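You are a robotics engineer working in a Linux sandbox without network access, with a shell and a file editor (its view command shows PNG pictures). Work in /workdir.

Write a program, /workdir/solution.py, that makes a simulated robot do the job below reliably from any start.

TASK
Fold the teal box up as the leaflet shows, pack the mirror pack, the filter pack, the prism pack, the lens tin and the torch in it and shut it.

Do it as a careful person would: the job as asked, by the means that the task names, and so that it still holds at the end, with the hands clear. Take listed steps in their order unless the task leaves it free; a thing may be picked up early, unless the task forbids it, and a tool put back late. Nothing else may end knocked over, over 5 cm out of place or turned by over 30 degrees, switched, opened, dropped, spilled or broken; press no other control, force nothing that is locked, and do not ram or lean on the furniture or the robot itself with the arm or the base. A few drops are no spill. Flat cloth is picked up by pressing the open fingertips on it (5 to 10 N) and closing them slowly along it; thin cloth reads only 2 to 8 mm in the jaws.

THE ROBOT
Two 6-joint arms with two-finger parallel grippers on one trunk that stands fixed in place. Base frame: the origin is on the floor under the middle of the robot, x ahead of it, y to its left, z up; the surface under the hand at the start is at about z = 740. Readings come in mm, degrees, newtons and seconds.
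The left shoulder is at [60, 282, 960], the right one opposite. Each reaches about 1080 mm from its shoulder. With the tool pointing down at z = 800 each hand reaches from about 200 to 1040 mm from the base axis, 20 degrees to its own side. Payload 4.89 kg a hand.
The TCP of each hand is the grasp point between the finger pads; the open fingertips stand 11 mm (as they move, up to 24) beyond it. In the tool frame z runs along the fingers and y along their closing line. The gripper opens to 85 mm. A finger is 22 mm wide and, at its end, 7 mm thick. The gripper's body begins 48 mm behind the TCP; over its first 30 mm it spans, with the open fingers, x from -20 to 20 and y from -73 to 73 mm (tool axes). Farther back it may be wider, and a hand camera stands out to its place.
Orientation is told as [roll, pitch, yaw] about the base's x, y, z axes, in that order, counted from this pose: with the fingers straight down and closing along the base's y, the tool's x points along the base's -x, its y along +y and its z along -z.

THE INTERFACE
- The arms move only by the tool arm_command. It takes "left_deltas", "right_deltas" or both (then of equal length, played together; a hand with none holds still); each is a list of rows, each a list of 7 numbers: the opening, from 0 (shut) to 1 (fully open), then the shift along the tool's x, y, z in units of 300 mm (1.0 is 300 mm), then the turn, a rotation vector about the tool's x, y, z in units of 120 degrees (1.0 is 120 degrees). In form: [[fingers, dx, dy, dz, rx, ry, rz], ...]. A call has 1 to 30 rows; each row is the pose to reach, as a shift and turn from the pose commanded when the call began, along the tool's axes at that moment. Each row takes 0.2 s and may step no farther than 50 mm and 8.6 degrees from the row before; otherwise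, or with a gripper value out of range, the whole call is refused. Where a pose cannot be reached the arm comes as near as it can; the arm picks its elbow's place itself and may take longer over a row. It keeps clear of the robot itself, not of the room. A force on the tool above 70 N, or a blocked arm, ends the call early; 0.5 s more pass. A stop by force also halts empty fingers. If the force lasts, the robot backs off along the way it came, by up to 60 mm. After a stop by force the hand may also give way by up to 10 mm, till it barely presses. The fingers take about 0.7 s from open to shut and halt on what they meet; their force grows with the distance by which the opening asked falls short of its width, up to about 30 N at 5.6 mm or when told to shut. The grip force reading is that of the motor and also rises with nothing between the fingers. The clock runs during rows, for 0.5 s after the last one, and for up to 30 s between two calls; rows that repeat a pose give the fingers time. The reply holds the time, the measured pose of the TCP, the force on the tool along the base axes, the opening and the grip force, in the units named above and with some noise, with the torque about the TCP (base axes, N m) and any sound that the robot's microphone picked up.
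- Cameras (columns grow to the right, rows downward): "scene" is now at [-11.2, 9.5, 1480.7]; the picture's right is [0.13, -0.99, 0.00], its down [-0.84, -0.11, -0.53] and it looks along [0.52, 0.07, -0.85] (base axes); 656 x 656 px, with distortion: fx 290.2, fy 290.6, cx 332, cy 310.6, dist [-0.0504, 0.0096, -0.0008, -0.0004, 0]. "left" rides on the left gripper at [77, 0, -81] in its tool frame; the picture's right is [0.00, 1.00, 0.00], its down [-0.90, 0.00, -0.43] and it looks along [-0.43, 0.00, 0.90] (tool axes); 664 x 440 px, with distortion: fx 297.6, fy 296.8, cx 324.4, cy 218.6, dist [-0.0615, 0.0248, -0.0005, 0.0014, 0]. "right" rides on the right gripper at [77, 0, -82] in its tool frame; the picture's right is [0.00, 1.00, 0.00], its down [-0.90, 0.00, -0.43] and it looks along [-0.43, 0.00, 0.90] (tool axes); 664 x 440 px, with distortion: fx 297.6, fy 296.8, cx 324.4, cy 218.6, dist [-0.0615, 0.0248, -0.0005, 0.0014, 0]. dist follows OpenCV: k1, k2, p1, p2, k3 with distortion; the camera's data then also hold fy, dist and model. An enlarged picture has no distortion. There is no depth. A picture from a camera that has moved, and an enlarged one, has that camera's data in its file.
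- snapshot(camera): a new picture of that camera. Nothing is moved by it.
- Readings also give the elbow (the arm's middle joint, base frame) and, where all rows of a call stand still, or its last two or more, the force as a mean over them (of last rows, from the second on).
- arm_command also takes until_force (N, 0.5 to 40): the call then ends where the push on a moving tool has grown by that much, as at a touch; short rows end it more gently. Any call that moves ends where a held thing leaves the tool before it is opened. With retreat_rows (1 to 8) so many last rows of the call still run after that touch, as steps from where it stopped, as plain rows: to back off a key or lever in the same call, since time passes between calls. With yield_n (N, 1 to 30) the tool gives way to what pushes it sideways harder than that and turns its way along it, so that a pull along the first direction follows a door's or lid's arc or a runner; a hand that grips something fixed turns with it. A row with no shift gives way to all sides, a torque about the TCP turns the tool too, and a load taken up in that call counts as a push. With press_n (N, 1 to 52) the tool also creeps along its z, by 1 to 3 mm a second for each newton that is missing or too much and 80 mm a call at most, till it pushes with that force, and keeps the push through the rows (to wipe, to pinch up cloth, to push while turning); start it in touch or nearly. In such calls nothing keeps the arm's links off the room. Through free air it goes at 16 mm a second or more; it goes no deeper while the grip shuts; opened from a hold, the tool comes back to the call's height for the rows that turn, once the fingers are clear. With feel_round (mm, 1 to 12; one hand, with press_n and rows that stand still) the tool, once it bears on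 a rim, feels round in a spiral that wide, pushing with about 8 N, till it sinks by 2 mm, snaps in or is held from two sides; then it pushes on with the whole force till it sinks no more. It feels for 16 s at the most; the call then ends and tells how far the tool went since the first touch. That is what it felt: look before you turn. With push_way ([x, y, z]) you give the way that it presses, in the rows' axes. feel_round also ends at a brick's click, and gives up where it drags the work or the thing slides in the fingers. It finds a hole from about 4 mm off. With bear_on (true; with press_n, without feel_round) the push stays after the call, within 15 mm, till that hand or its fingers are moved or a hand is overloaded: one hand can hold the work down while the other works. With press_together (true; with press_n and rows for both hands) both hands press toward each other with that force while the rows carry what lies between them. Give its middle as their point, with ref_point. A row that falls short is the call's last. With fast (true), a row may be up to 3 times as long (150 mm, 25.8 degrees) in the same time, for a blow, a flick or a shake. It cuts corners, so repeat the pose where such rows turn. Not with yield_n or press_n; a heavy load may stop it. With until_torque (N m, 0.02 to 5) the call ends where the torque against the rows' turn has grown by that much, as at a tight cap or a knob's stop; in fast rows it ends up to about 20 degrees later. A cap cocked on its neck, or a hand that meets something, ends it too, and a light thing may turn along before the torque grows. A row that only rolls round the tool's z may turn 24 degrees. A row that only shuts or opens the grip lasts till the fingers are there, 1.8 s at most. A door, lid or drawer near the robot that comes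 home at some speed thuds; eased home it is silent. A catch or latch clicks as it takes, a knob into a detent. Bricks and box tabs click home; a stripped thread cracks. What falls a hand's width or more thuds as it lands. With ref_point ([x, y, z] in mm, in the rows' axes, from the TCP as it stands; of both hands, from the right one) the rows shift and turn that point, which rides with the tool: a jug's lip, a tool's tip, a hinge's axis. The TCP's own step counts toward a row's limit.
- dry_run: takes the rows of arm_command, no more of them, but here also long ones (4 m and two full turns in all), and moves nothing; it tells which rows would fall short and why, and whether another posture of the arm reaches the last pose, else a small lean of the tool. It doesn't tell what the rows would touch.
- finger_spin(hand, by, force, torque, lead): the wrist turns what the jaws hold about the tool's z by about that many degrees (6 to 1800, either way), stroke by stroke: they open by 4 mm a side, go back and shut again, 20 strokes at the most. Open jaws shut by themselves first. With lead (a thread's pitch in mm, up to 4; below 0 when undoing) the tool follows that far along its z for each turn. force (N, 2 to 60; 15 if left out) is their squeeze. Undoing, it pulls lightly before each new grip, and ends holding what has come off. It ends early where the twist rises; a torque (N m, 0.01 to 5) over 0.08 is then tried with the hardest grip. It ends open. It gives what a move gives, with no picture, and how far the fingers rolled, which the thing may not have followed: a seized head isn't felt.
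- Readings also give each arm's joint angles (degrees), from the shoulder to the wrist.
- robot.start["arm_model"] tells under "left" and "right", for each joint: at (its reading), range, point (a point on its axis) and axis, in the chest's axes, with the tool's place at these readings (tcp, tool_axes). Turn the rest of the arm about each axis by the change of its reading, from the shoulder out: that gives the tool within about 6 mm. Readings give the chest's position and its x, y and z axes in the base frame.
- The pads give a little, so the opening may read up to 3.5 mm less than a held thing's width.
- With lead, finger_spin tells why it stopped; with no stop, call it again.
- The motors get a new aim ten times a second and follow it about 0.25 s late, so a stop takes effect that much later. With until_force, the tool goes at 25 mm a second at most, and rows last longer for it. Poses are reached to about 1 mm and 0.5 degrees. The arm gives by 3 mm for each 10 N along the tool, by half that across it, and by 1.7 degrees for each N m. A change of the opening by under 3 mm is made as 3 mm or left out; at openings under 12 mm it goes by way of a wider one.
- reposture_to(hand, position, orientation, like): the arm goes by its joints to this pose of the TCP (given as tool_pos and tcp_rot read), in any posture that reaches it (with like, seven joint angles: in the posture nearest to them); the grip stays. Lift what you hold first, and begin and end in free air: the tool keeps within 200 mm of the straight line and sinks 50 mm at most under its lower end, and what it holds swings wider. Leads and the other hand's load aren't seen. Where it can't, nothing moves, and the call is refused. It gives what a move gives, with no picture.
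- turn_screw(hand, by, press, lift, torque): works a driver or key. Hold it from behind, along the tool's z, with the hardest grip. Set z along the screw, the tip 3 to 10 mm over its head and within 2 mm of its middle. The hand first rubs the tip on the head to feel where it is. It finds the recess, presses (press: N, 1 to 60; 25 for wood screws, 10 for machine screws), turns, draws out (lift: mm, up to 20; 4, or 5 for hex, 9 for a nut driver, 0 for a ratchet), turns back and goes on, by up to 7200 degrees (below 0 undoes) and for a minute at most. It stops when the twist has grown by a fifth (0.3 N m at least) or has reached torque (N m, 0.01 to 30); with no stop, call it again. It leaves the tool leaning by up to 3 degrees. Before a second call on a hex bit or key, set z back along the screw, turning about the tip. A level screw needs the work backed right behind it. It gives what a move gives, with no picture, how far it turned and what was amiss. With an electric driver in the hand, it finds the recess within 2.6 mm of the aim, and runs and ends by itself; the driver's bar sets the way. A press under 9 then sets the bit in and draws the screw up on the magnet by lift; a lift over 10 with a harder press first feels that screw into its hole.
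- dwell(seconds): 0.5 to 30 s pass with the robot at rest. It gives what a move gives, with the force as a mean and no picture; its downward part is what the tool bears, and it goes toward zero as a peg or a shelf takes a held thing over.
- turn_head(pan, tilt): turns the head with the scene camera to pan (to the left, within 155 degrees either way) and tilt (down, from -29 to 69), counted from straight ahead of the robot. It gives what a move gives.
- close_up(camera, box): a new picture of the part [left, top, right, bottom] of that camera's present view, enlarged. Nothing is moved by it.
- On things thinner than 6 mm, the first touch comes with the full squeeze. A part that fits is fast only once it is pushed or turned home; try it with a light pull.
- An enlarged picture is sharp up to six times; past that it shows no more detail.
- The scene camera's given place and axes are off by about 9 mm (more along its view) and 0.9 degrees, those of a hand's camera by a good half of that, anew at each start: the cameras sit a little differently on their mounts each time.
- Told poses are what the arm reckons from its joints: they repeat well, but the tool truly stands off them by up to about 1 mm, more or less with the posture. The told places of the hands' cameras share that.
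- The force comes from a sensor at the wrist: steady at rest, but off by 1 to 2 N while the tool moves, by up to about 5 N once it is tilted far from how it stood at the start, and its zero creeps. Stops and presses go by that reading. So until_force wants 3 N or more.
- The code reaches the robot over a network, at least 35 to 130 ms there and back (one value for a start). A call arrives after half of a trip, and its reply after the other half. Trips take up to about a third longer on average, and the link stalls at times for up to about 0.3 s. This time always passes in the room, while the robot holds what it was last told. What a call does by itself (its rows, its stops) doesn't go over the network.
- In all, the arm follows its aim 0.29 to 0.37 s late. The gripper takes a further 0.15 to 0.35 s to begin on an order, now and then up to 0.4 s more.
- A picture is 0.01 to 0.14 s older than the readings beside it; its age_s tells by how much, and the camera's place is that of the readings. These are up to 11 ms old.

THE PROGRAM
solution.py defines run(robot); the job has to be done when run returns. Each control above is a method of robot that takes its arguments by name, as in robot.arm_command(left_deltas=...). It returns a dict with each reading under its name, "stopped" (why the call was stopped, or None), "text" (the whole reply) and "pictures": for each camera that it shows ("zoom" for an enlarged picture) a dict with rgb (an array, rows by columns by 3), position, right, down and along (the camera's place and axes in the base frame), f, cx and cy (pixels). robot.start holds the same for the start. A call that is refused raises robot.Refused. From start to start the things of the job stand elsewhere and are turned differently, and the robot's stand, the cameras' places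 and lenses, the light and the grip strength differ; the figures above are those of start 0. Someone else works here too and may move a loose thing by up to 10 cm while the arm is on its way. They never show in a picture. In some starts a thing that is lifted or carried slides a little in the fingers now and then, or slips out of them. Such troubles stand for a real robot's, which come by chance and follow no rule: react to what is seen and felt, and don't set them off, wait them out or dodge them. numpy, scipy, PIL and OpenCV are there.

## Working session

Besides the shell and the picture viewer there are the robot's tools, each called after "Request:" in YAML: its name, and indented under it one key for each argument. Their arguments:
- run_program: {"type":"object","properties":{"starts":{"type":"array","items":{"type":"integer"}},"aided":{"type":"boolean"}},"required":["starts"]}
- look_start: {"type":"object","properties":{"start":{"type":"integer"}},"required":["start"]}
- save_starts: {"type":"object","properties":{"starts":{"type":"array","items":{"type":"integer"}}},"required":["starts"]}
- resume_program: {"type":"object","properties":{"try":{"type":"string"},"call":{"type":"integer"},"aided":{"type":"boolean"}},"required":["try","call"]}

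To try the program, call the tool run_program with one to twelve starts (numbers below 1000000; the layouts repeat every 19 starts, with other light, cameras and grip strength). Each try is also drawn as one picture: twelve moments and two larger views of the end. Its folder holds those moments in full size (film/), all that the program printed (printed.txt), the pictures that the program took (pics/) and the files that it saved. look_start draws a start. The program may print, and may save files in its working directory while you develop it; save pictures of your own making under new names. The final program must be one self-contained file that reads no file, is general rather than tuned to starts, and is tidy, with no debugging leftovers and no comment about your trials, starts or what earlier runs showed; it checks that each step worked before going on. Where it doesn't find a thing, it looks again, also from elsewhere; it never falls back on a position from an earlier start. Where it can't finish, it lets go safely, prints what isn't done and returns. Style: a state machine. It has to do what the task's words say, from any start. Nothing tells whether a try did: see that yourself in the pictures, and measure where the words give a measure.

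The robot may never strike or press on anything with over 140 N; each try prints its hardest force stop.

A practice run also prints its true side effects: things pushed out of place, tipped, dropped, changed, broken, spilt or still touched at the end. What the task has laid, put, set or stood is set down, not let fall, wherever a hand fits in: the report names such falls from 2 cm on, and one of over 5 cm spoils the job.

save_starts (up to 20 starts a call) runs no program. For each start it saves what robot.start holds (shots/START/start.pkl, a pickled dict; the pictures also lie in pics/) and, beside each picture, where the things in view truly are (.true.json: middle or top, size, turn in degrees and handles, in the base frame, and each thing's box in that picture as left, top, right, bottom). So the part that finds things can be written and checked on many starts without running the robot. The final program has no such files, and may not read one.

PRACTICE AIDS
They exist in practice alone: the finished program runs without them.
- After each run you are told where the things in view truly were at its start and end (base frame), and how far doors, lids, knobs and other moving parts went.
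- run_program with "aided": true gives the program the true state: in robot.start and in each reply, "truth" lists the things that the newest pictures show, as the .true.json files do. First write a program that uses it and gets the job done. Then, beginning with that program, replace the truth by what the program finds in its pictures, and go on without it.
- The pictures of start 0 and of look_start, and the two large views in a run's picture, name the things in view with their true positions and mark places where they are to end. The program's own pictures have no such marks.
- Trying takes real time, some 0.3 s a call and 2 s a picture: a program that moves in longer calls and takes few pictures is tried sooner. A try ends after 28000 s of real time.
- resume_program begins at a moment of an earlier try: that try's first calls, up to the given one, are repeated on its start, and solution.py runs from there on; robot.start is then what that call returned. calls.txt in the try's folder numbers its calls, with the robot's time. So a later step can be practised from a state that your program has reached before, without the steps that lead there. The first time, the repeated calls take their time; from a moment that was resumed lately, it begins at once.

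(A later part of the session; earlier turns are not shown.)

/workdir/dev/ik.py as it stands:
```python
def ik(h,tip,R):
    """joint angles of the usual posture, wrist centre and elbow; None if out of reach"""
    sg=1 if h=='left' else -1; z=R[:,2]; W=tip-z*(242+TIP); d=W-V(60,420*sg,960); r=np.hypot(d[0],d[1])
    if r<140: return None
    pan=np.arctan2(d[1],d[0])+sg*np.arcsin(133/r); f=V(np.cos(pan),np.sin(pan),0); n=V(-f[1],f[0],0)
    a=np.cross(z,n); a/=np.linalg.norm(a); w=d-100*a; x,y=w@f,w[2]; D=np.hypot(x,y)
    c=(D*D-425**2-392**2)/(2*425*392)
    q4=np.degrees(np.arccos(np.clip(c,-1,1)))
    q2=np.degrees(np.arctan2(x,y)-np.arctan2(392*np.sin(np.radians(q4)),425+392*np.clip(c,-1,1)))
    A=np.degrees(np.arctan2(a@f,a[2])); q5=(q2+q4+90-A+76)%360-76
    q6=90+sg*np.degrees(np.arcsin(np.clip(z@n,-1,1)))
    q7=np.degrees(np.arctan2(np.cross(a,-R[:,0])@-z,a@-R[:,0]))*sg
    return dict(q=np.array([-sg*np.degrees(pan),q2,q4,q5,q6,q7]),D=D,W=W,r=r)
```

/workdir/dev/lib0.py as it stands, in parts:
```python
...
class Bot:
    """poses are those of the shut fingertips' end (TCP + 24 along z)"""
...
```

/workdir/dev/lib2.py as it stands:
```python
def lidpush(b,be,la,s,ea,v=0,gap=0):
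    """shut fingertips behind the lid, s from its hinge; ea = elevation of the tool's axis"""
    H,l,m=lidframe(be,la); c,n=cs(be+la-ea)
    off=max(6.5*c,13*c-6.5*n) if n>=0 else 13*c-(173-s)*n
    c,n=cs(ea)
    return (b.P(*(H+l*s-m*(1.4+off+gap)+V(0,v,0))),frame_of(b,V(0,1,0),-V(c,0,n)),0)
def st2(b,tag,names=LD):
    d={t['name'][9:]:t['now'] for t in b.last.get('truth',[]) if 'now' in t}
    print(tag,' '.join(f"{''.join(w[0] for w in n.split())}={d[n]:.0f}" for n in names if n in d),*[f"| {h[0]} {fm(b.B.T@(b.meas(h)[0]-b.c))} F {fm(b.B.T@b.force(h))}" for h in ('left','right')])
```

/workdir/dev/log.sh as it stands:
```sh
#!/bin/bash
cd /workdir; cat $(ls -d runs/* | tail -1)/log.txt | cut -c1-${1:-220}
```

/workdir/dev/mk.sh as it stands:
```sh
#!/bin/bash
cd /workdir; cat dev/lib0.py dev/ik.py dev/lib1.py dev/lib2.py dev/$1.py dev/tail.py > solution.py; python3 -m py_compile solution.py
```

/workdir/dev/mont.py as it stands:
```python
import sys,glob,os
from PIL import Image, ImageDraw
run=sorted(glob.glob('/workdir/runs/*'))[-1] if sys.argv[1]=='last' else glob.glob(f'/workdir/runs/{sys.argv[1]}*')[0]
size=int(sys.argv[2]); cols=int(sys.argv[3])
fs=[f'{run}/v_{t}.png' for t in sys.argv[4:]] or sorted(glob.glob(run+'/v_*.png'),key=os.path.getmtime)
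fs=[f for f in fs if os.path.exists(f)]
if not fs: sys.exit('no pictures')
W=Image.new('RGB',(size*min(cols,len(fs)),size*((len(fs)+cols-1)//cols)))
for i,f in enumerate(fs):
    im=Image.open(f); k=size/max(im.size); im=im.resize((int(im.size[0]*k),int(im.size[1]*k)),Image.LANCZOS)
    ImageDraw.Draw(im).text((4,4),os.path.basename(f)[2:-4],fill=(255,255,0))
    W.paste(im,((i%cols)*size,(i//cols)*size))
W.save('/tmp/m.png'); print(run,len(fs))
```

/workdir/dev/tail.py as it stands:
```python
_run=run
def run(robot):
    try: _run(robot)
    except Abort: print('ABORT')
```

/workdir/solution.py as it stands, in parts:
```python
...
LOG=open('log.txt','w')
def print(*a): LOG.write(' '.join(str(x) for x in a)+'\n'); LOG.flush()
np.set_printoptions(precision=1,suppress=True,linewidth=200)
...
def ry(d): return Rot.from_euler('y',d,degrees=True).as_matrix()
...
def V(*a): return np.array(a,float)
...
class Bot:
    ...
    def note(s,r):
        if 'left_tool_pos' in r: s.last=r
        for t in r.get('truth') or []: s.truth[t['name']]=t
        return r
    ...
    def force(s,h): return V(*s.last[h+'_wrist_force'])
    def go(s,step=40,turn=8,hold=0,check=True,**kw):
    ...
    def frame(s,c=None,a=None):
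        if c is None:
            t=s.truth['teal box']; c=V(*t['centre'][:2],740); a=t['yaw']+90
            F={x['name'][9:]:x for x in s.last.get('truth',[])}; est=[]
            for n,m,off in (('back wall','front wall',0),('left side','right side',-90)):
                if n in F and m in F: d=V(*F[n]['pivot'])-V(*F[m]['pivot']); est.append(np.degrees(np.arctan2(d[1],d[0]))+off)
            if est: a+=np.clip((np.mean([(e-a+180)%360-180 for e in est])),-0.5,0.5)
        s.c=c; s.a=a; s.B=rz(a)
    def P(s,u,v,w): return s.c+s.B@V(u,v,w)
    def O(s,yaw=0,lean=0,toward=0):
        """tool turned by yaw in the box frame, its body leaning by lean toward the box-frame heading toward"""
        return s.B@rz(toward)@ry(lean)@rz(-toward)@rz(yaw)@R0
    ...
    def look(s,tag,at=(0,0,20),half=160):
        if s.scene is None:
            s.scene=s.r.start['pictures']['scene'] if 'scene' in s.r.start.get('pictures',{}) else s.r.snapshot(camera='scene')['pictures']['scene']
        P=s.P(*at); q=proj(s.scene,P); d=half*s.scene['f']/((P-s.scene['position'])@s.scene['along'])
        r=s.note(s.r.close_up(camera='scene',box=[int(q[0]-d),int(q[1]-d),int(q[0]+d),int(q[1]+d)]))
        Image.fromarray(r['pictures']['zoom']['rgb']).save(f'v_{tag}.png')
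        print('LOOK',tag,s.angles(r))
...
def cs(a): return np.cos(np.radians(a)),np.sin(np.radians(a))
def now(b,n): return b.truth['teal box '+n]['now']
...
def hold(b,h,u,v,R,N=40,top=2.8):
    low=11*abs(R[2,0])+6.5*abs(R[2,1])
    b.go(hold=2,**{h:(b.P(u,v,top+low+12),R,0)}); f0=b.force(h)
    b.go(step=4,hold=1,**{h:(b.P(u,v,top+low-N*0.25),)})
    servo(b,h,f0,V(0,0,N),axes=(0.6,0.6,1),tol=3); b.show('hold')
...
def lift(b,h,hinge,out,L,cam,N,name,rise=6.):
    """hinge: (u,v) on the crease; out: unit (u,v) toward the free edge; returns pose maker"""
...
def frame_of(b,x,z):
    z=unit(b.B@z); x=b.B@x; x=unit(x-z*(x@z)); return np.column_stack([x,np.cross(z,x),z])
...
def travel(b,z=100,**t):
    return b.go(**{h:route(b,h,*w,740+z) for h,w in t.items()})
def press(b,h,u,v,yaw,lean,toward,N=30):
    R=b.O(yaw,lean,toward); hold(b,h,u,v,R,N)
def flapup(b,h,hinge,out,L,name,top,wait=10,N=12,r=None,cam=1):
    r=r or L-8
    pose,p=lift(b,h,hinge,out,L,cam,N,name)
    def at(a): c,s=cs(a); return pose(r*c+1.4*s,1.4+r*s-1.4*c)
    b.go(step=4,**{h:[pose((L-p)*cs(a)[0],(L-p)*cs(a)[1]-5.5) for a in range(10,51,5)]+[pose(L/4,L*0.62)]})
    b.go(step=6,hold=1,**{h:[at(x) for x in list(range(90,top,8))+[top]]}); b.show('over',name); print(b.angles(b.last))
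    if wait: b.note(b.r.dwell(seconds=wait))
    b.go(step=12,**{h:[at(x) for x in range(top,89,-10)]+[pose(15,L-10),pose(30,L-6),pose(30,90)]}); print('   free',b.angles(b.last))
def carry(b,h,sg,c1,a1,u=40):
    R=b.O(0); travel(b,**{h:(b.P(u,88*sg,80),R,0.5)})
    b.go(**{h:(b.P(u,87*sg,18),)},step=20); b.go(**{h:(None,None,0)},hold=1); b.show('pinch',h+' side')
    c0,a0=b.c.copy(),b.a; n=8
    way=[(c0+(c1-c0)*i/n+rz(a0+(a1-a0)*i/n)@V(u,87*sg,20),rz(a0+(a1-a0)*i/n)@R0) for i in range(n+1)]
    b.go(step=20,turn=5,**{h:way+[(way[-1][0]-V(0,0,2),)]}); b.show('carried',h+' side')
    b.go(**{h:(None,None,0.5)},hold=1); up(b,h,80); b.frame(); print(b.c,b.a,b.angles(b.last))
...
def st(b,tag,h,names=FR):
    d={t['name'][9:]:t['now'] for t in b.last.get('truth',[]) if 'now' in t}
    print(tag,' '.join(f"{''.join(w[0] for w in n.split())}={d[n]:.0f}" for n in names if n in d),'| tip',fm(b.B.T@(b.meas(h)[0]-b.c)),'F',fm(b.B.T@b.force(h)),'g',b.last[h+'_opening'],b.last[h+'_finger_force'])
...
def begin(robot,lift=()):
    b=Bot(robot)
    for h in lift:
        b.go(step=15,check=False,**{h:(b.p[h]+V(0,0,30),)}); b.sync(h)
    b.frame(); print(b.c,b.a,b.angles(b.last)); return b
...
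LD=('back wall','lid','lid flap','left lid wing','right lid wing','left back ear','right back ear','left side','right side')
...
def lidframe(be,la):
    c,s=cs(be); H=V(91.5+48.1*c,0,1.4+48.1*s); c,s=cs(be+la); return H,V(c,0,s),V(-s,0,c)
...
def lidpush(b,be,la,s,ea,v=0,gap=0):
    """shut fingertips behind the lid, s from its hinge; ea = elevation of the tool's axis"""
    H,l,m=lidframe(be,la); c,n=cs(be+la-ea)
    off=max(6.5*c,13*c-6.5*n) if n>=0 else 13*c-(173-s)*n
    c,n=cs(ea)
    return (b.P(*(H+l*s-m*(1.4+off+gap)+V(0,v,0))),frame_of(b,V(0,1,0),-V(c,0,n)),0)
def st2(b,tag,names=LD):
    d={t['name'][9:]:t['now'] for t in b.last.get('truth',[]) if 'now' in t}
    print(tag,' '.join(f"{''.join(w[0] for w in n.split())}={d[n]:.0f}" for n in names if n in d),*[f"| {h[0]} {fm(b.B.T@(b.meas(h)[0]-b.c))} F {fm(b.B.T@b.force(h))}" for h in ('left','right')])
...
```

View /tmp/m.png

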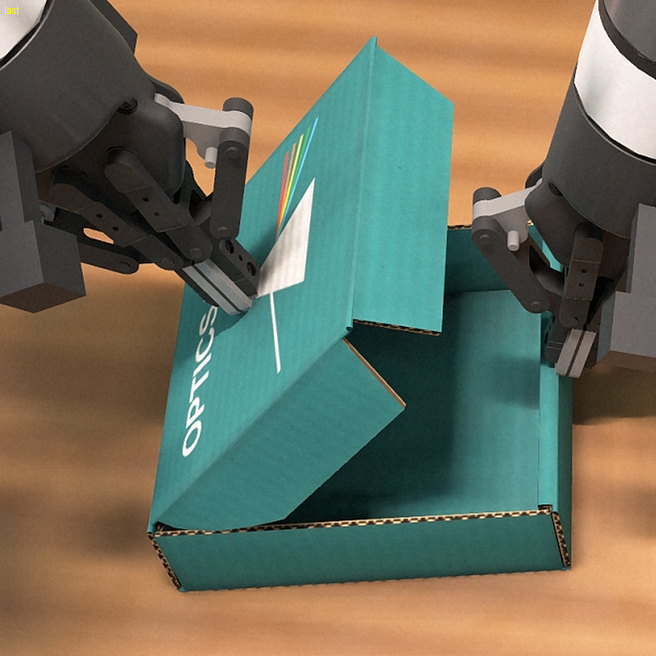

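```bash
cd /workdir
cat > dev/e13.py <<'E'
def wgrip(b,be,g=0,back=0,lean0=55,u=235,th=91):
    Q=ry(-be); c,s=cs(th); d=V(0,c,s); c,s=cs(lean0); a=d*c+V(s,0,0)
    p=V(91.5,0,1.4)+Q@(V(u-91.5,82,0)+d*20+a*back)
    return (b.P(*p),frame_of(b,-Q@V(1,0,0),-Q@a),g)
def run(robot):
    b=begin(robot)
    travel(b,right=(b.P(-100,-250,150),b.O(90),0))
    carry(b,'left',1,V(400,290,740),0)
    travel(b,left=(b.P(248,150,100),b.O(-90),1),right=(b.P(226,-30,100),b.O(90,20,-90),0))
    press(b,'right',226,-30,90,20,-90,35); flapup(b,'left',(248,82),(0,1),39,'left lid wing',158,N=9)
    travel(b,left=(b.P(380,0,100),b.O(0),1),right=(b.P(175,-25,100),b.O(90,20,-120),0)); b.frame()
    press(b,'right',175,-25,90,20,-120,35); flapup(b,'left',(312.5,0),(1,0),40.5,'lid flap',170,cam=-1,N=9)
    travel(b,right=(b.P(248,-150,100),b.O(90),1),left=(b.P(226,25,100),b.O(-90,20,90),0)); b.frame()
    press(b,'left',226,25,-90,20,90,35); flapup(b,'right',(248,-82),(0,-1),39,'right lid wing',161,N=9)
    travel(b,left=(b.P(226,200,150),b.O(0),0.5),right=(b.P(0,-30,100),b.O(90,20,-90),0)); b.frame()
    press(b,'right',-10,-35,90,25,-90)
    travel(b,left=wgrip(b,0,0.3,70)); b.go(step=20,left=wgrip(b,0,0.3)); b.go(hold=1,left=(None,None,0)); st(b,'pinch','left',LD)
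    b.go(hold=1,left=[wgrip(b,a) for a in range(10,91,10)]); st(b,'be','left',LD)
    b.note(robot.dwell(seconds=10))
    b.go(left=[wgrip(b,a) for a in (80,70,60,50,40)]); b.go(hold=1,left=(None,None,0.3)); b.go(left=wgrip(b,40,0.3,70)); st(b,'free','left',LD)
    travel(b,z=120,right=(b.P(-20,-250,150),b.O(90),0),left=(b.P(100,200,250),b.O(0),0.5)); b.frame()
    carry(b,'left',1,V(520,290,740),100,u=20)
    travel(b,z=230,left=lidpush(b,38,0,148,55,gap=35)); b.frame(); travel(b,right=(b.P(-94,0,90),b.O(-90,20,180),0))
    b.look('ready',(0,0,50),200); print('calls',b.n)
    hold(b,'right',-94,0,b.O(-90,20,180),15,top=50.5)
    b.go(step=15,hold=1,left=[lidpush(b,e,0,148,55) for e in (38,45,55,65,75,85,90)]); st2(b,'up')
    b.go(step=15,hold=1,left=[lidpush(b,90,l,s,ea) for l,s,ea in ((3,120,55),(8,95,55),(15,75,57),(25,75,60))]); st2(b,'l25')
    for l in (40,48,60,66,72,76,80,84,88,90,93):
        r=b.go(step=15,hold=1,left=lidpush(b,90,l,75,min(75,60+(l-25)/3))); st2(b,f'l{l}')
        if l in (76,): b.look(f'l{l}',(0,0,50),150)
        if np.linalg.norm(b.force('left'))>20: break
    b.look('last',(0,0,50),150)
E
dev/mk.sh e13
```

```text
(no output)
```

Request:
resume_program:
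  try: "022_start0"
  call: 133
  aided: true

```text
start 0: the program ran to its end; ended at 607 s after 105 calls; force stops 0; side effects: kit box lid is still touched; kit box roll is still touched; picture: runs/031_start0/film.png
truly, at the start (base frame, mm): teal box middle [476.0, 216.0, 741.0], turned -80.0 degrees; mirror pack middle [486.0, -93.0, 753.0], turned -90.0 degrees; teal box inside top [478.0, 216.0, 743.0], turned -80.0 degrees; filter pack middle [486.0, -183.0, 752.0], turned -90.0 degrees; prism pack middle [401.0, -93.0, 755.0], turned -90.0 degrees; lens tin middle [401.0, -183.0, 753.0], turned -90.0 degrees; torch middle [316.0, -137.0, 753.0], turned -90.0 degrees; blue cloth middle [611.0, -359.0, 766.0], its own corners [[733.0, -355.0, 745.0], [625.0, -395.0, 745.0], [490.0, -385.0, 764.0], [623.0, -365.0, 792.0]], 20% lying open; cream goods tray middle [401.0, -138.0, 746.0], turned -90.0 degrees; grey tray middle [635.0, -385.0, 752.0], turned 180.0 degrees; teal box lid middle [699.0, 254.0, 741.0], turned to 0.0 degrees (shut 90.0, open 0.0); teal box left lid wing middle [686.0, 353.0, 741.0], turned to 0.0 degrees (shut 90.0, open 0.0); teal box back wall middle [590.0, 235.0, 741.0], turned to -0.0 degrees (shut 90.0, open 0.0); teal box left back ear middle [571.0, 344.0, 741.0], turned to 0.0 degrees (shut 90.0, open 0.0); teal box right lid wing middle [719.0, 155.0, 741.0], turned to 0.0 degrees (shut 90.0, open 0.0); teal box lid flap middle [804.0, 271.0, 741.0], turned to 0.0 degrees (shut 90.0, open 0.0)
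truly, at the end (base frame, mm): teal box middle [519.0, 292.0, 741.0], turned 10.0 degrees; mirror pack middle [486.0, -93.0, 753.0], turned -90.0 degrees; teal box inside top [519.0, 293.0, 743.0], turned 10.0 degrees; filter pack middle [486.0, -183.0, 752.0], turned -90.0 degrees; prism pack middle [401.0, -93.0, 755.0], turned -90.0 degrees; lens tin middle [401.0, -183.0, 753.0], turned -90.0 degrees; torch middle [316.0, -137.0, 753.0], turned -90.0 degrees; teal box wall top middle [534.0, 205.0, 790.0], turned to 88.6 degrees (shut 90.0, open 0.0); teal box lid middle [518.0, 296.0, 786.0], turned to 91.9 degrees (shut 90.0, open 0.0); teal box front wall middle [535.0, 201.0, 766.0], turned to 89.4 degrees (shut 90.0, open 0.0); teal box inner wall middle [533.0, 208.0, 766.0], turned to 90.5 degrees (shut 90.0, open 0.0); teal box lid flap middle [532.0, 216.0, 763.0], turned to 100.8 degrees (shut 90.0, open 0.0); teal box left front ear middle [477.0, 195.0, 766.0], turned to 89.6 degrees (shut 90.0, open 0.0); teal box back wall middle [503.0, 382.0, 766.0], turned to 90.5 degrees (shut 90.0, open 0.0); teal box right lid wing middle [598.0, 308.0, 767.0], turned to 93.0 degrees (shut 90.0, open 0.0); teal box left lid wing middle [438.0, 280.0, 767.0], turned to 91.2 degrees (shut 90.0, open 0.0)
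truly, parts that move: teal box lid turns from 90 (shut) to 0 (open) degrees: 0 at the start, -0.6 to 91.9 on the way, 91.9 at the end; teal box left lid wing turns from 90 (shut) to 0 (open) degrees: 0 at the start, 0 to 154.8 on the way, 91.2 at the end; teal box back wall turns from 90 (shut) to 0 (open) degrees: -0 at the start, -0.2 to 90.5 on the way, 90.5 at the end; teal box left back ear turns from 90 (shut) to 0 (open) degrees: 0 at the start, 0 to 85.5 on the way, 85.4 at the end; teal box right lid wing turns from 90 (shut) to 0 (open) degrees: 0 at the start, 0 to 156.1 on the way, 93 at the end; teal box lid flap turns from 90 (shut) to 0 (open) degrees: 0 at the start, 0 to 168.5 on the way, 100.8 at the end; teal box left side turns from 90 (shut) to 0 (open) degrees: 89.4 at the start, 89.4 to 89.8 on the way, 89.6 at the end; teal box right side turns from 90 (shut) to 0 (open) degrees: 89.2 at the start, 89.1 to 89.2 on the way, 89.1 at the end
```

```bash
cd /workdir; dev/log.sh 230 | grep -v -E '^(push|A up|B in|both|hold|pinch|carried)'; python3 dev/mont.py last 480 3; tail -2 $(ls -d runs/* | tail -1)/calls.txt
```

```text
[518. 291. 740.] 0.0 back wall -0, left back ear 85, left lid wing 0, left side 89, right back ear 87, right front ear 90, right side 89, wall top 89 | box [518.0, 291.0, 742.0] -90.0 tilt 0
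[399. 291. 740.] -0.32213718171801986 back wall -0, front wall 89, inner wall 90, left back ear 85, left side 90, right back ear 87, right front ear 90, right side 89, wall top 89 | box [399.0, 291.0, 742.0] -90.0 tilt 0
over t=404.5 left lid wing=154.2 | l 248.1,65.3,3.2 F -0.7,3.0,3.8 g85.2 | r 224.8,-30.1,5.7 F -0.8,-2.0,33.7
back wall -0, left back ear 85, left lid wing 154, left side 90, lid 0, lid flap 0, right back ear 87, right lid wing 0, right side 89 | box [399.0, 289.0, 742.0] -90.0 tilt 0
   free back wall -0, left back ear 85, left lid wing 92, left side 90, lid 0, lid flap 0, right back ear 87, right lid wing 0, right side 89 | box [399.0, 290.0, 742.0] -90.0 tilt 0
over t=452.1 lid flap=168.0 | l 291.6,-0.5,-3.5 F 1.8,1.0,2.9 g85.2 | r 173.9,-24.8,5.6 F 0.2,0.7,33.7
back wall -0, left back ear 85, left lid wing 92, left side 90, lid 0, lid flap 168, right back ear 87, right lid wing 0, right side 89 | box [398.0, 289.0, 742.0] -90.0 tilt 0
   free back wall -0, left back ear 85, left lid wing 92, left side 90, lid 0, lid flap 101, right back ear 87, right lid wing 0, right side 89 | box [398.0, 289.0, 742.0] -90.0 tilt 0
over t=498.1 right lid wing=156.0 | l 226.4,26.0,5.8 F 0.4,3.1,33.1 | r 247.2,-65.1,1.9 F 0.5,-2.5,2.2 g85.2
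back wall -0, left back ear 85, left lid wing 92, left side 90, lid 0, lid flap 101, right back ear 87, right lid wing 156, right side 89 | box [398.0, 287.0, 742.0] -90.0 tilt 0
   free back wall -0, left back ear 85, left lid wing 92, left side 90, lid 0, lid flap 101, right back ear 87, right lid wing 93, right side 89 | box [398.0, 287.0, 742.0] -90.0 tilt 0
be l=2 lf=101 llw=91 rbe=90 rs=89 | tip 71.7,82.0,143.3 F 3.3,-1.8,-1.8 g 3.2 24.6
free bw=39 lf=101 llw=91 rbe=88 rs=89 | tip 205.7,80.1,176.6 F -0.5,0.8,0.2 g 26.0 0.1
[520. 289. 740.] 99.86118701998625 back wall 38, front wall 89, inner wall 90, left back ear 85, left lid wing 91, left side 90, right back ear 87, right side 89, wall top 89 | box [520.0, 289.0, 741.0] 10.0 tilt 0
LOOK ready front wall 89, inner wall 90, left front ear 90, left lid wing 91, left side 90, lid -0, lid flap 101, right lid wing 93, wall top 89 | box [520.0, 289.0, 741.0] 10.0 tilt 0
calls 78
up l=6 lf=101 llw=91 rlw=93 ls=90 | l 99.8,1.0,196.6 F 0.2,-1.0,-1.7 | r -95.7,1.4,41.1 F -1.1,-0.1,3.1
l25 bw=90 l=25 lf=101 llw=91 rlw=93 | l 65.2,0.1,119.1 F 1.7,-0.6,-0.5 | r -95.7,1.5,41.3 F -1.0,0.2,3.3
l40 bw=90 l=40 lf=101 llw=91 rlw=93 | l 46.6,0.1,109.2 F 1.6,-0.7,-0.9 | r -95.9,1.4,41.3 F -1.7,0.2,3.9
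l48 bw=90 l=48 lf=101 llw=91 rlw=93 | l 38.3,0.4,102.3 F 0.7,-0.6,1.0 | r -95.7,1.5,41.3 F -1.5,0.2,3.4
l60 bw=90 l=60 lf=101 llw=91 rlw=93 | l 27.4,0.3,88.7 F 1.0,-1.0,0.7 | r -95.7,1.5,41.3 F -1.3,0.2,3.4
l66 bw=90 l=66 lf=101 llw=91 rlw=93 | l 24.0,0.6,81.7 F 0.9,-0.8,0.3 | r -95.7,1.5,41.3 F -1.4,0.0,3.5
l72 bw=90 l=72 lf=101 llw=91 rlw=93 | l 20.9,-0.1,73.7 F 0.1,-0.6,0.8 | r -95.7,1.5,41.3 F -1.2,-0.2,3.1
l76 bw=90 l=76 lf=101 llw=91 rlw=93 | l 19.0,-0.0,68.8 F 0.3,-0.5,1.3 | r -95.7,1.5,41.3 F -1.3,-0.1,3.2
LOOK l76 back wall 90, front wall 89, inner wall 90, left front ear 90, left lid wing 91, lid 76, lid flap 101, right lid wing 93, wall top 89 | box [519.0, 292.0, 741.0] 10.0 tilt 0
l80 bw=90 l=81 lf=101 llw=91 rlw=93 | l 18.3,0.0,62.6 F 0.2,-0.2,0.8 | r -95.7,1.5,41.3 F -1.2,-0.1,3.1
l84 bw=90 l=85 lf=101 llw=91 rlw=93 | l 16.7,0.3,57.4 F 0.9,-0.7,1.1 | r -95.7,1.5,41.3 F -1.1,-0.0,3.0
l88 bw=90 l=90 lf=101 llw=91 rlw=93 | l 16.7,0.2,51.3 F -0.4,-0.9,1.3 | r -95.7,1.5,41.3 F -0.9,0.3,3.4
l90 bw=90 l=92 lf=101 llw=91 rlw=93 | l 16.6,0.0,48.7 F -0.2,-0.9,1.4 | r -95.7,1.5,41.3 F -1.0,-0.0,3.4
l93 bw=90 l=92 lf=101 llw=91 rlw=93 | l 16.7,0.3,47.9 F -0.3,1.2,10.4 | r -95.7,1.5,41.3 F -0.5,-0.6,2.8
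LOOK last back wall 90, front wall 89, inner wall 90, left front ear 90, left lid wing 91, lid 92, lid flap 101, right lid wing 93, wall top 89 | box [519.0, 292.0, 741.0] 10.0 tilt 0
/workdir/runs/031_start0 3
237 607.2 s arm_command
238 607.4 s close_up
```

View /tmp/m.png

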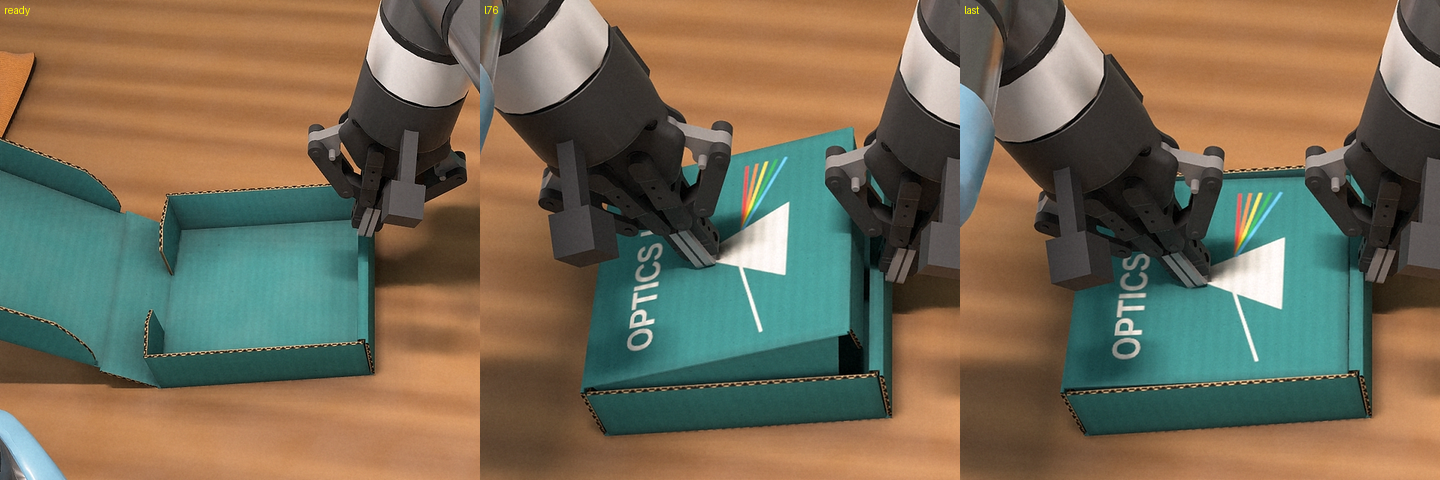

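```bash
cd /workdir; cat > dev/e14.py <<'E'
def run(robot):
    b=Bot(robot); b.frame(V(519,292,740),99.9)
    for dz in (3,3,4,6,10,20,30):
        b.go(step=5,hold=1,check=False,left=(b.p['left']+V(0,0,dz),)); st2(b,f'dz{dz}')
    b.go(check=False,right=(b.p['right']+V(0,0,60),),left=(b.p['left']+V(0,0,60),)); b.look('free',(0,0,50),150)
    b.note(robot.dwell(seconds=10)); b.look('free2',(0,0,50),150)
E
dev/mk.sh e14
```

```text
(no output)
```

Request:
resume_program:
  try: "031_start0"
  call: 238
  aided: true

```text
start 0: the program ran to its end; ended at 630 s after 12 calls; force stops 0; side effects: kit box lid is still touched; picture: runs/032_start0/film.png
truly, at the start (base frame, mm): teal box middle [476.0, 216.0, 741.0], turned -80.0 degrees; mirror pack middle [486.0, -93.0, 753.0], turned -90.0 degrees; teal box inside top [478.0, 216.0, 743.0], turned -80.0 degrees; filter pack middle [486.0, -183.0, 752.0], turned -90.0 degrees; prism pack middle [401.0, -93.0, 755.0], turned -90.0 degrees; lens tin middle [401.0, -183.0, 753.0], turned -90.0 degrees; torch middle [316.0, -137.0, 753.0], turned -90.0 degrees; blue cloth middle [611.0, -359.0, 766.0], its own corners [[733.0, -355.0, 745.0], [625.0, -395.0, 745.0], [490.0, -385.0, 764.0], [623.0, -365.0, 792.0]], 20% lying open; cream goods tray middle [401.0, -138.0, 746.0], turned -90.0 degrees; grey tray middle [635.0, -385.0, 752.0], turned 180.0 degrees; teal box lid middle [699.0, 254.0, 741.0], turned to 0.0 degrees (shut 90.0, open 0.0); teal box left lid wing middle [686.0, 353.0, 741.0], turned to 0.0 degrees (shut 90.0, open 0.0); teal box back wall middle [590.0, 235.0, 741.0], turned to -0.0 degrees (shut 90.0, open 0.0); teal box left back ear middle [571.0, 344.0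, 741.0], turned to 0.0 degrees (shut 90.0, open 0.0); teal box right lid wing middle [719.0, 155.0, 741.0], turned to 0.0 degrees (shut 90.0, open 0.0); teal box lid flap middle [804.0, 271.0, 741.0], turned to 0.0 degrees (shut 90.0, open 0.0)
truly, at the end (base frame, mm): teal box middle [519.0, 292.0, 741.0], turned 10.0 degrees; mirror pack middle [486.0, -93.0, 753.0], turned -90.0 degrees; teal box inside top [519.0, 293.0, 743.0], turned 10.0 degrees; filter pack middle [486.0, -183.0, 752.0], turned -90.0 degrees; prism pack middle [401.0, -93.0, 755.0], turned -90.0 degrees; lens tin middle [401.0, -183.0, 753.0], turned -90.0 degrees; torch middle [316.0, -137.0, 753.0], turned -90.0 degrees; teal box lid flap middle [520.0, 283.0, 910.0], turned to 100.7 degrees (shut 90.0, open 0.0); teal box wall top middle [534.0, 205.0, 790.0], turned to 88.6 degrees (shut 90.0, open 0.0); teal box lid middle [509.0, 348.0, 855.0], turned to 58.3 degrees (shut 90.0, open 0.0); teal box front wall middle [535.0, 201.0, 766.0], turned to 89.4 degrees (shut 90.0, open 0.0); teal box inner wall middle [533.0, 208.0, 766.0], turned to 90.5 degrees (shut 90.0, open 0.0); teal box left front ear middle [477.0, 195.0, 766.0], turned to 89.6 degrees (shut 90.0, open 0.0); teal box right lid wing middle [592.0, 345.0, 847.0], turned to 92.8 degrees (shut 90.0, open 0.0); teal box left lid wing middle [432.0, 317.0, 847.0], turned to 91.2 degrees (shut 90.0, open 0.0); teal box left side middle [434.0, 277.0, 766.0], turned to 89.6 degrees (shut 90.0, open 0.0)
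truly, parts that move: teal box lid turns from 90 (shut) to 0 (open) degrees: 0 at the start, -0.6 to 92 on the way, 58.3 at the end; teal box left lid wing turns from 90 (shut) to 0 (open) degrees: 0 at the start, 0 to 154.8 on the way, 91.2 at the end; teal box back wall turns from 90 (shut) to 0 (open) degrees: -0 at the start, -0.2 to 90.5 on the way, 81.1 at the end; teal box left back ear turns from 90 (shut) to 0 (open) degrees: 0 at the start, 0 to 90.1 on the way, 90 at the end; teal box right lid wing turns from 90 (shut) to 0 (open) degrees: 0 at the start, 0 to 156.1 on the way, 92.8 at the end; teal box lid flap turns from 90 (shut) to 0 (open) degrees: 0 at the start, 0 to 168.5 on the way, 100.7 at the end; teal box left side turns from 90 (shut) to 0 (open) degrees: 89.4 at the start, 89.4 to 89.8 on the way, 89.6 at the end; teal box right side turns from 90 (shut) to 0 (open) degrees: 89.2 at the start, 89.1 to 89.4 on the way, 89.4 at the end
```

```bash
cd /workdir; dev/log.sh 230; python3 dev/mont.py last 480 3
```

```text
dz3 bw=90 l=92 lf=101 llw=91 rlw=93 | l 13.5,-0.3,48.2 F -0.3,-0.4,4.3 | r -98.7,0.7,41.4 F -1.0,-0.1,2.9
dz3 bw=90 l=91 lf=101 llw=91 rlw=93 | l 13.5,-0.3,49.7 F 0.1,-0.5,0.7 | r -98.6,0.7,41.4 F -0.9,0.1,3.1
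dz4 bw=90 l=88 lf=101 llw=91 rlw=93 | l 13.7,-0.2,54.4 F 0.1,-0.0,-0.1 | r -98.6,0.7,41.4 F -1.0,0.2,3.3
dz6 bw=90 l=84 lf=101 llw=91 rlw=93 | l 13.8,-0.2,59.8 F 0.6,-0.5,-0.7 | r -98.6,0.7,41.4 F -1.0,-0.0,3.2
dz10 bw=86 l=81 lf=101 llw=91 rlw=93 | l 12.9,0.1,70.3 F 0.5,-0.4,-0.4 | r -98.6,0.7,41.4 F -1.2,0.1,3.4
dz20 bw=84 l=71 lf=101 llw=91 rlw=93 | l 12.9,0.1,90.0 F -0.2,-0.3,-0.9 | r -98.6,0.7,41.4 F -1.1,0.2,3.5
dz30 bw=81 l=61 lf=101 llw=91 rlw=93 | l 12.9,0.1,119.9 F 0.1,-0.2,-0.8 | r -98.6,0.7,41.4 F -1.1,-0.0,3.5
LOOK free front wall 89, inner wall 90, left front ear 90, left lid wing 91, left side 90, lid 58, lid flap 101, right lid wing 93, wall top 89 | box [519.0, 292.0, 741.0] 10.0 tilt 0
LOOK free2 front wall 89, inner wall 90, left front ear 90, left lid wing 91, left side 90, lid 58, lid flap 101, right lid wing 93, wall top 89 | box [519.0, 292.0, 741.0] 10.0 tilt 0
/workdir/runs/032_start0 2
```

```bash
cd /workdir
cat >> dev/lib2.py <<'E'
def flappose(b,be,la,th,g,back=0,ga=40,v=25,cam=1):
    H,l,m=lidframe(be,la); c,s=cs(th); d=l*c+m*s; c,s=cs(ga); a=d*c+V(0,s,0)
    return (b.P(*(H+l*172.9+V(0,v,0)+d*(14+11*s)+a*back)),frame_of(b,V(0,cam,0),-a),g)
def wingpose(b,sg,be,la,th,g,back=0,ga=40,s0=125,cam=1):
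    """ga: tool's angle from the wing's direction toward the lid's top"""
    H,l,m=lidframe(be,la); c,s=cs(th); d=V(0,sg*c,0)+m*s; c,s=cs(ga); a=d*c+l*s
    return (b.P(*(H+l*s0+V(0,82*sg,0)+d*(14+11*s)+a*back)),frame_of(b,d*cam,-a),g)
E
dev/mk.sh e14; cat > /tmp/t.py <<'E'
import os; os.chdir('/tmp')
exec(open('/workdir/solution.py').read().replace("def print","def _print"))
b=Bot.__new__(Bot); b.frame(V(500,290,740),0)
def sh(tag,h,p):
    k=ik(h,*p[:2]); print(tag,k['q'].round(),'D',round(k['D']),'W',k['W'].round(),'cam',(p[0]-p[1][:,2]*105+p[1][:,0]*95-b.c).round())
for cam in (1,-1):
  for th in (0,45,90,130):
    f=th/130; sh(f'flap{cam} {th}','left',flappose(b,50-15*f,35-13*f,th,0,cam=cam))
for sg in (1,-1):
  for cam in (1,-1):
    for th in (0,45,90,130): sh(f'wing{sg} cam{cam} {th}','left',wingpose(b,sg,46,30,th,0,ga=60,cam=cam))
E
python3 /tmp/t.py
```

```text
flap1 0 [ -19.   18.   95.   94.   54. -114.] D 551 W [ 657.  486. 1174.] cam [141. 165. 251.]
flap1 45 [ -23.   12.  119.  140.   42. -120.] D 416 W [ 556.  486. 1137.] cam [149. 165. 237.]
flap1 90 [ -26.   32.  129.  208.   28. -113.] D 352 W [ 495.  486. 1022.] cam [163. 165. 206.]
flap1 130 [-26.  60. 108. 271.  25. -83.] D 480 W [502. 486. 887.] cam [185. 165. 169.]
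flap-1 0 [-19.  18.  95.  94.  54.  66.] D 551 W [ 657.  486. 1174.] cam [152.  20. 372.]
flap-1 45 [-23.  12. 119. 140.  42.  60.] D 416 W [ 556.  486. 1137.] cam [ 87.  20. 343.]
flap-1 90 [-26.  32. 129. 208.  28.  67.] D 352 W [ 495.  486. 1022.] cam [ 52.  20. 257.]
flap-1 130 [-26.  60. 108. 271.  25.  97.] D 480 W [502. 486. 887.] cam [ 64.  20. 154.]
wing1 cam1 0 [ -21.   28.   88.   92.   67. -112.] D 591 W [ 711.  529. 1121.] cam [166. 240. 199.]
wing1 cam1 45 [-21.  15. 110. 125.  68. -63.] D 470 W [ 603.  483. 1148.] cam [ 57. 194. 227.]
wing1 cam1 90 [-10.  11. 118. 145.  87. -10.] D 423 W [ 559.  372. 1159.] cam [ 12.  82. 238.]
wing1 cam1 130 [  2.  17. 109. 136. 109.  38.] D 473 W [ 595.  271. 1150.] cam [ 48. -20. 229.]
wing1 cam-1 0 [-21.  28.  88.  92.  67.  68.] D 591 W [ 711.  529. 1121.] cam [189.  76. 292.]
wing1 cam-1 45 [-21.  15. 110. 125.  68. 117.] D 470 W [ 603.  483. 1148.] cam [193.  78. 291.]
wing1 cam-1 90 [-10.  11. 118. 145.  87. 170.] D 423 W [ 559.  372. 1159.] cam [195.  82. 290.]
wing1 cam-1 130 [   2.   17.  109.  136.  109. -142.] D 473 W [ 595.  271. 1150.] cam [193.  86. 290.]
wing-1 cam1 0 [ 19.  40.  69.  85. 114. 110.] D 675 W [ 711.   51. 1121.] cam [ 166. -240.  199.]
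wing-1 cam1 45 [ 19.  25.  95. 121. 112.  61.] D 550 W [ 603.   97. 1148.] cam [  57. -194.  227.]
wing-1 cam1 90 [  9.  16. 111. 143.  92.   8.] D 462 W [ 559.  208. 1159.] cam [ 12. -82. 238.]
wing-1 cam1 130 [ -2.  16. 111. 136.  71. -38.] D 465 W [ 595.  309. 1150.] cam [ 48.  20. 229.]
wing-1 cam-1 0 [ 19.  40.  69.  85. 114. -70.] D 675 W [ 711.   51. 1121.] cam [189. -76. 292.]
wing-1 cam-1 45 [  19.   25.   95.  121.  112. -119.] D 550 W [ 603.   97. 1148.] cam [193. -78. 291.]
wing-1 cam-1 90 [   9.   16.  111.  143.   92. -172.] D 462 W [ 559.  208. 1159.] cam [195. -82. 290.]
wing-1 cam-1 130 [ -2.  16. 111. 136.  71. 142.] D 465 W [ 595.  309. 1150.] cam [193. -86. 290.]
```

```bash
cd /workdir; cat >> dev/lib2.py <<'E'
def lidlift(b,h,top=62,wait=10):
    L=213.4
    pose,p=lift(b,h,(139.6,0),(1,0),L,-1,8,'lid')
    def arc(e): c,s=cs(e); return pose((L-p)*c+1.4*s,(L-p)*s-6-max(0,e-25)*0.5)
    for A in ((3,6,9,12,16,20),(25,30,35,40),(46,52,58,top)):
        b.go(step=15,hold=1,**{h:[arc(a) for a in A]}); st(b,f'arc{A[-1]}',h,LD)
    b.note(b.r.dwell(seconds=wait))
    def off(e): c,s=cs(e); return pose(L*c+1.4*s,L*s-22)
    b.go(step=25,**{h:[off(a) for a in (55,45,35,25)]+[pose(L+12,75),pose(L+12,150)]}); st(b,'free',h,LD)
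E
cat > dev/e15.py <<'E'
def run(robot):
    b=begin(robot)
    travel(b,right=(b.P(-100,-250,150),b.O(90),0))
    carry(b,'left',1,V(470,290,740),0)
    travel(b,left=(b.P(370,0,100),b.O(0),1)); travel(b,right=(b.P(-40,-30,100),b.O(90,25,-105),0))
    press(b,'right',-40,-30,90,25,-105,35)
    lidlift(b,'left'); b.look('rest',(100,0,50),250)
    be,la=now(b,'back wall'),now(b,'lid')
    W=lambda be,la,th,g,back=0: wingpose(b,1,be,la,th,g,back,ga=48,s0=135)
    travel(b,z=150,left=W(be,la,15,0.5,60)); b.go(step=20,left=W(be,la,15,0.5)); st(b,'near','left',LD)
    b.go(hold=1,left=(None,None,0)); st(b,'pinch','left',LD); b.look('pinch',(150,50,50),200)
    for A in ((5,10,15,20),(30,40,50),(60,70,80),(85,90)):
        b.go(hold=1,left=[W(a,la,15,0) for a in A]); st(b,f'be{A[-1]}','left',LD)
    b.note(robot.dwell(seconds=10)); b.look('up',(80,0,100),230)
    b.go(hold=1,left=[W(a,la+5,15,0) for a in (80,70,60,46)]); st(b,'back','left',LD); print('calls',b.n)
    for A in ((30,45,60),(80,100),(115,128)):
        b.go(hold=1,left=[W(46,la+5,t,0) for t in A]); st(b,f'roll{A[-1]}','left',LD)
    b.note(robot.dwell(seconds=3)); b.look('roll',(120,0,120),200)
    b.go(left=[W(46,la+5,t,0) for t in (110,90,70)]); b.go(hold=1,left=(None,None,0.35))
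    b.go(left=W(46,la+5,70,0.35,80)); st(b,'free','left',LD); b.look('free',(120,0,120),200)
E
dev/mk.sh e15;  cat > /tmp/t.py <<'E'
import os; os.chdir('/tmp')
exec(open('/workdir/solution.py').read().replace("def print","def _print"))
b=Bot.__new__(Bot); b.frame(V(470,290,740),0)
def sh(tag,h,p):
    k=ik(h,*p[:2]); print(tag,k['q'].round(),'D',round(k['D']),'W',k['W'].round(),'cam',(p[0]-p[1][:,2]*105+p[1][:,0]*95-b.c).round())
for be in (0,30,60,90): sh(f'{be}','left',wingpose(b,1,be,24,15,0,ga=48,s0=135))
sh('back','left',wingpose(b,1,0,24,15,0,60,ga=48,s0=135))
E
python3 /tmp/t.py
```

```text
0 [-19.  71.  32.  43.  66. -83.] D 786 W [892. 565. 924.] cam [259. 239. 101.]
30 [-23.  39.  77.  79.  61. -94.] D 640 W [ 757.  565. 1065.] cam [187. 239. 171.]
60 [ -30.   13.  112.  107.   53. -109.] D 458 W [ 569.  565. 1119.] cam [ 89. 239. 196.]
90 [ -47.   -6.  142.  122.   39. -138.] D 266 W [ 379.  565. 1072.] cam [ -8. 239. 169.]
back [-21.  85.   0.  25.  67. -83.] D 832 W [929. 604. 952.] cam [295. 278. 128.]
```

```bash
cd /workdir; sed -i 's/V(470,290,740)/V(440,290,740)/; s/ga=48,s0=135/ga=45,s0=120/; s/W(be,la,15,0.5,60)/W(be,la,15,0.5,45)/; s/(80,70,60,46)/(80,70,60,50,40)/; s/W(46,la+5/W(40,la+5/g' dev/e15.py; dev/mk.sh e15
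```

```text
(no output)
```

Request:
resume_program:
  try: "022_start0"
  call: 133
  aided: true

```text
start 0: the program ran to its end; ended at 464 s after 46 calls; force stops 0; side effects: kit box is still touched; kit box roll is still touched; picture: runs/033_start0/film.png
truly, at the start (base frame, mm): teal box middle [476.0, 216.0, 741.0], turned -80.0 degrees; mirror pack middle [486.0, -93.0, 753.0], turned -90.0 degrees; teal box inside top [478.0, 216.0, 743.0], turned -80.0 degrees; filter pack middle [486.0, -183.0, 752.0], turned -90.0 degrees; prism pack middle [401.0, -93.0, 755.0], turned -90.0 degrees; lens tin middle [401.0, -183.0, 753.0], turned -90.0 degrees; torch middle [316.0, -137.0, 753.0], turned -90.0 degrees; blue cloth middle [611.0, -359.0, 766.0], its own corners [[733.0, -355.0, 745.0], [625.0, -395.0, 745.0], [490.0, -385.0, 764.0], [623.0, -365.0, 792.0]], 20% lying open; cream goods tray middle [401.0, -138.0, 746.0], turned -90.0 degrees; grey tray middle [635.0, -385.0, 752.0], turned 180.0 degrees; teal box lid middle [699.0, 254.0, 741.0], turned to 0.0 degrees (shut 90.0, open 0.0); teal box left lid wing middle [686.0, 353.0, 741.0], turned to 0.0 degrees (shut 90.0, open 0.0); teal box back wall middle [590.0, 235.0, 741.0], turned to -0.0 degrees (shut 90.0, open 0.0); teal box left back ear middle [571.0, 344.0, 741.0], turned to 0.0 degrees (shut 90.0, open 0.0); teal box right lid wing middle [719.0, 155.0, 741.0], turned to 0.0 degrees (shut 90.0, open 0.0); teal box lid flap middle [804.0, 271.0, 741.0], turned to 0.0 degrees (shut 90.0, open 0.0)
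truly, at the end (base frame, mm): teal box middle [440.0, 290.0, 741.0], turned -91.0 degrees; mirror pack middle [486.0, -93.0, 753.0], turned -90.0 degrees; teal box inside top [441.0, 290.0, 743.0], turned -91.0 degrees; prism pack middle [401.0, -93.0, 755.0], turned -90.0 degrees; torch middle [316.0, -137.0, 753.0], turned -90.0 degrees; teal box right front ear middle [351.0, 234.0, 766.0], turned to 89.6 degrees (shut 90.0, open 0.0); teal box inner wall middle [355.0, 292.0, 766.0], turned to 90.1 degrees (shut 90.0, open 0.0); teal box right side middle [439.0, 204.0, 766.0], turned to 89.2 degrees (shut 90.0, open 0.0); teal box front wall middle [348.0, 292.0, 766.0], turned to 89.3 degrees (shut 90.0, open 0.0); teal box wall top middle [351.0, 292.0, 790.0], turned to 89.1 degrees (shut 90.0, open 0.0); teal box left lid wing middle [586.0, 377.0, 863.0], turned to 70.5 degrees (shut 90.0, open 0.0); teal box right back ear middle [528.0, 229.0, 766.0], turned to 87.5 degrees (shut 90.0, open 0.0); teal box left side middle [441.0, 377.0, 766.0], turned to 89.7 degrees (shut 90.0, open 0.0); teal box lid flap middle [640.0, 288.0, 952.0], turned to 1.3 degrees (shut 90.0, open 0.0); teal box back wall middle [550.0, 289.0, 757.0], turned to 41.3 degrees (shut 90.0, open 0.0); teal box left back ear middle [531.0, 349.0, 766.0], turned to 85.8 degrees (shut 90.0, open 0.0)
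truly, parts that move: teal box lid turns from 90 (shut) to 0 (open) degrees: 0 at the start, 0 to 52.2 on the way, 26.5 at the end; teal box left lid wing turns from 90 (shut) to 0 (open) degrees: 0 at the start, 0 to 128 on the way, 70.5 at the end; teal box back wall turns from 90 (shut) to 0 (open) degrees: -0 at the start, -0.1 to 84 on the way, 41.3 at the end; teal box left back ear turns from 90 (shut) to 0 (open) degrees: 0 at the start, 0 to 89.2 on the way, 85.8 at the end; teal box right lid wing turns from 90 (shut) to 0 (open) degrees: 0 at the start, 0 to 0.2 on the way, 0.1 at the end; teal box lid flap turns from 90 (shut) to 0 (open) degrees: 0 at the start, 0 to 2.6 on the way, 1.3 at the end; teal box left side turns from 90 (shut) to 0 (open) degrees: 89.4 at the start, 89.4 to 89.8 on the way, 89.7 at the end; teal box right side turns from 90 (shut) to 0 (open) degrees: 89.2 at the start, 89.1 to 89.2 on the way, 89.2 at the end
```

```bash
cd /workdir; dev/log.sh 260 | grep -v -E '^(A up|B in|both|carried)'; python3 dev/mont.py last 480 3; tail -2 $(ls -d runs/* | tail -1)/calls.txt
```

```text
[518. 291. 740.] 0.0 back wall -0, left back ear 85, left lid wing 0, left side 89, right back ear 87, right front ear 90, right side 89, wall top 89 | box [518.0, 291.0, 742.0] -90.0 tilt 0
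pinch t=367.7 left side=89.6 | l 40.4,86.6,17.4 F 0.0,-0.4,1.1 g2.9 | r -100.4,-250.2,150.6 F 0.7,-0.5,-0.6
[440. 290. 740.] -0.32213718171801986 back wall -0, front wall 89, inner wall 90, left back ear 85, left side 90, right back ear 87, right front ear 90, right side 89, wall top 89 | box [440.0, 290.0, 742.0] -90.0 tilt 0
hold t=386.0  | l 369.1,-1.0,100.5 F -0.1,-0.3,0.3 g85.2 | r -41.0,-30.2,6.7 F -1.2,-2.3,33.7
push t=390.9 lid=0.1 | l 366.3,-0.6,-11.7 F 5.6,-0.3,0.3 g85.2 | r -41.0,-30.1,6.6 F -1.2,-1.7,33.5
arc20 l=13 lf=1 rbe=87 ls=90 rs=89 | tip 351.1,-1.0,55.7 F 9.2,0.6,2.1 g 85.2 0.1
arc40 l=38 lf=3 rbe=87 ls=90 rs=89 | tip 312.6,-1.1,110.4 F 3.4,0.6,2.0 g 85.2 0.8
arc62 l=52 lf=2 rbe=87 ls=90 rs=89 | tip 249.7,-0.9,148.1 F 0.6,0.4,-0.4 g 85.2 0.1
free bw=0 lf=1 rbe=87 ls=90 rs=89 | tip 375.0,-1.1,137.3 F 0.3,0.4,0.0 g 85.2 0.0
LOOK rest back wall 0, front wall 89, inner wall 90, left back ear 85, left side 90, lid 23, lid flap 1, right front ear 90, right lid wing 0, right side 89, wall top 89 | box [439.0, 291.0, 741.0] -90.0 tilt 0
near bw=0 l=23 lf=1 llw=0 lbe=85 ls=90 rs=89 | tip 248.3,102.7,53.5 F -0.2,2.6,-1.4 g 42.0 0.1
pinch bw=0 l=23 lf=1 llw=14 lbe=85 ls=90 rs=89 | tip 247.9,102.7,53.8 F -0.1,2.8,-1.3 g 3.2 24.5
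LOOK pinch back wall 0, front wall 89, inner wall 90, left back ear 85, left lid wing 14, left side 90, lid 23, lid flap 1, right lid wing 0, right side 89, wall top 89 | box [439.0, 291.0, 741.0] -90.0 tilt 0
be20 bw=17 l=27 lf=1 llw=14 rlw=0 lbe=85 ls=90 rs=89 | tip 220.6,102.9,102.6 F -0.3,0.1,-5.6 g 3.2 25.1
be50 bw=47 l=27 lf=1 llw=14 rlw=0 lbe=86 ls=90 rs=89 | tip 151.8,103.0,154.2 F 2.6,1.3,-6.4 g 3.2 24.6
be80 bw=74 l=30 lf=1 llw=14 rlw=0 lbe=88 ls=90 rs=89 | tip 67.6,103.0,164.1 F 4.4,-2.9,-2.7 g 3.2 25.0
be90 bw=84 l=31 lf=1 llw=14 rlw=0 lbe=89 ls=90 rs=89 | tip 39.9,102.8,157.6 F 4.5,-3.1,-0.8 g 3.2 25.1
LOOK up back wall 84, front wall 89, inner wall 90, left lid wing 14, left side 90, lid 30, lid flap 1, right front ear 90, right lid wing 0, right side 89, wall top 89 | box [439.0, 292.0, 741.0] -90.0 tilt 0
back bw=39 l=29 lf=1 llw=14 lbe=86 ls=90 rs=89 | tip 167.6,103.8,146.0 F 1.5,3.3,-1.0 g 3.2 24.8
calls 31
roll60 bw=41 l=28 lf=1 llw=59 lbe=86 ls=90 rs=89 | tip 155.7,93.6,151.9 F 2.4,2.9,1.3 g 3.2 24.4
roll100 bw=41 l=28 lf=1 llw=100 lbe=86 ls=90 rs=89 | tip 154.2,79.6,153.0 F 2.8,2.1,3.1 g 2.9 25.2
roll128 bw=40 l=29 lf=1 llw=128 lbe=86 ls=90 rs=89 | tip 158.1,69.7,151.4 F 1.9,2.5,5.1 g 2.9 25.0
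LOOK roll back wall 40, front wall 89, inner wall 90, left back ear 86, left lid wing 128, left side 90, lid 29, lid flap 1, right lid wing 0, right side 89, wall top 89 | box [440.0, 290.0, 741.0] -91.0 tilt 0
free bw=41 l=26 lf=1 llw=70 rlw=0 lbe=86 ls=90 rs=89 | tip 125.4,108.3,222.7 F 1.4,-1.3,-0.9 g 30.0 0.0
LOOK free back wall 41, front wall 89, inner wall 90, left back ear 86, left lid wing 70, left side 90, lid 26, lid flap 1, right lid wing 0, right side 89, wall top 89 | box [440.0, 290.0, 741.0] -91.0 tilt 0
/workdir/runs/033_start0 5
178 464.1 s arm_command
179 464.2 s close_up
```

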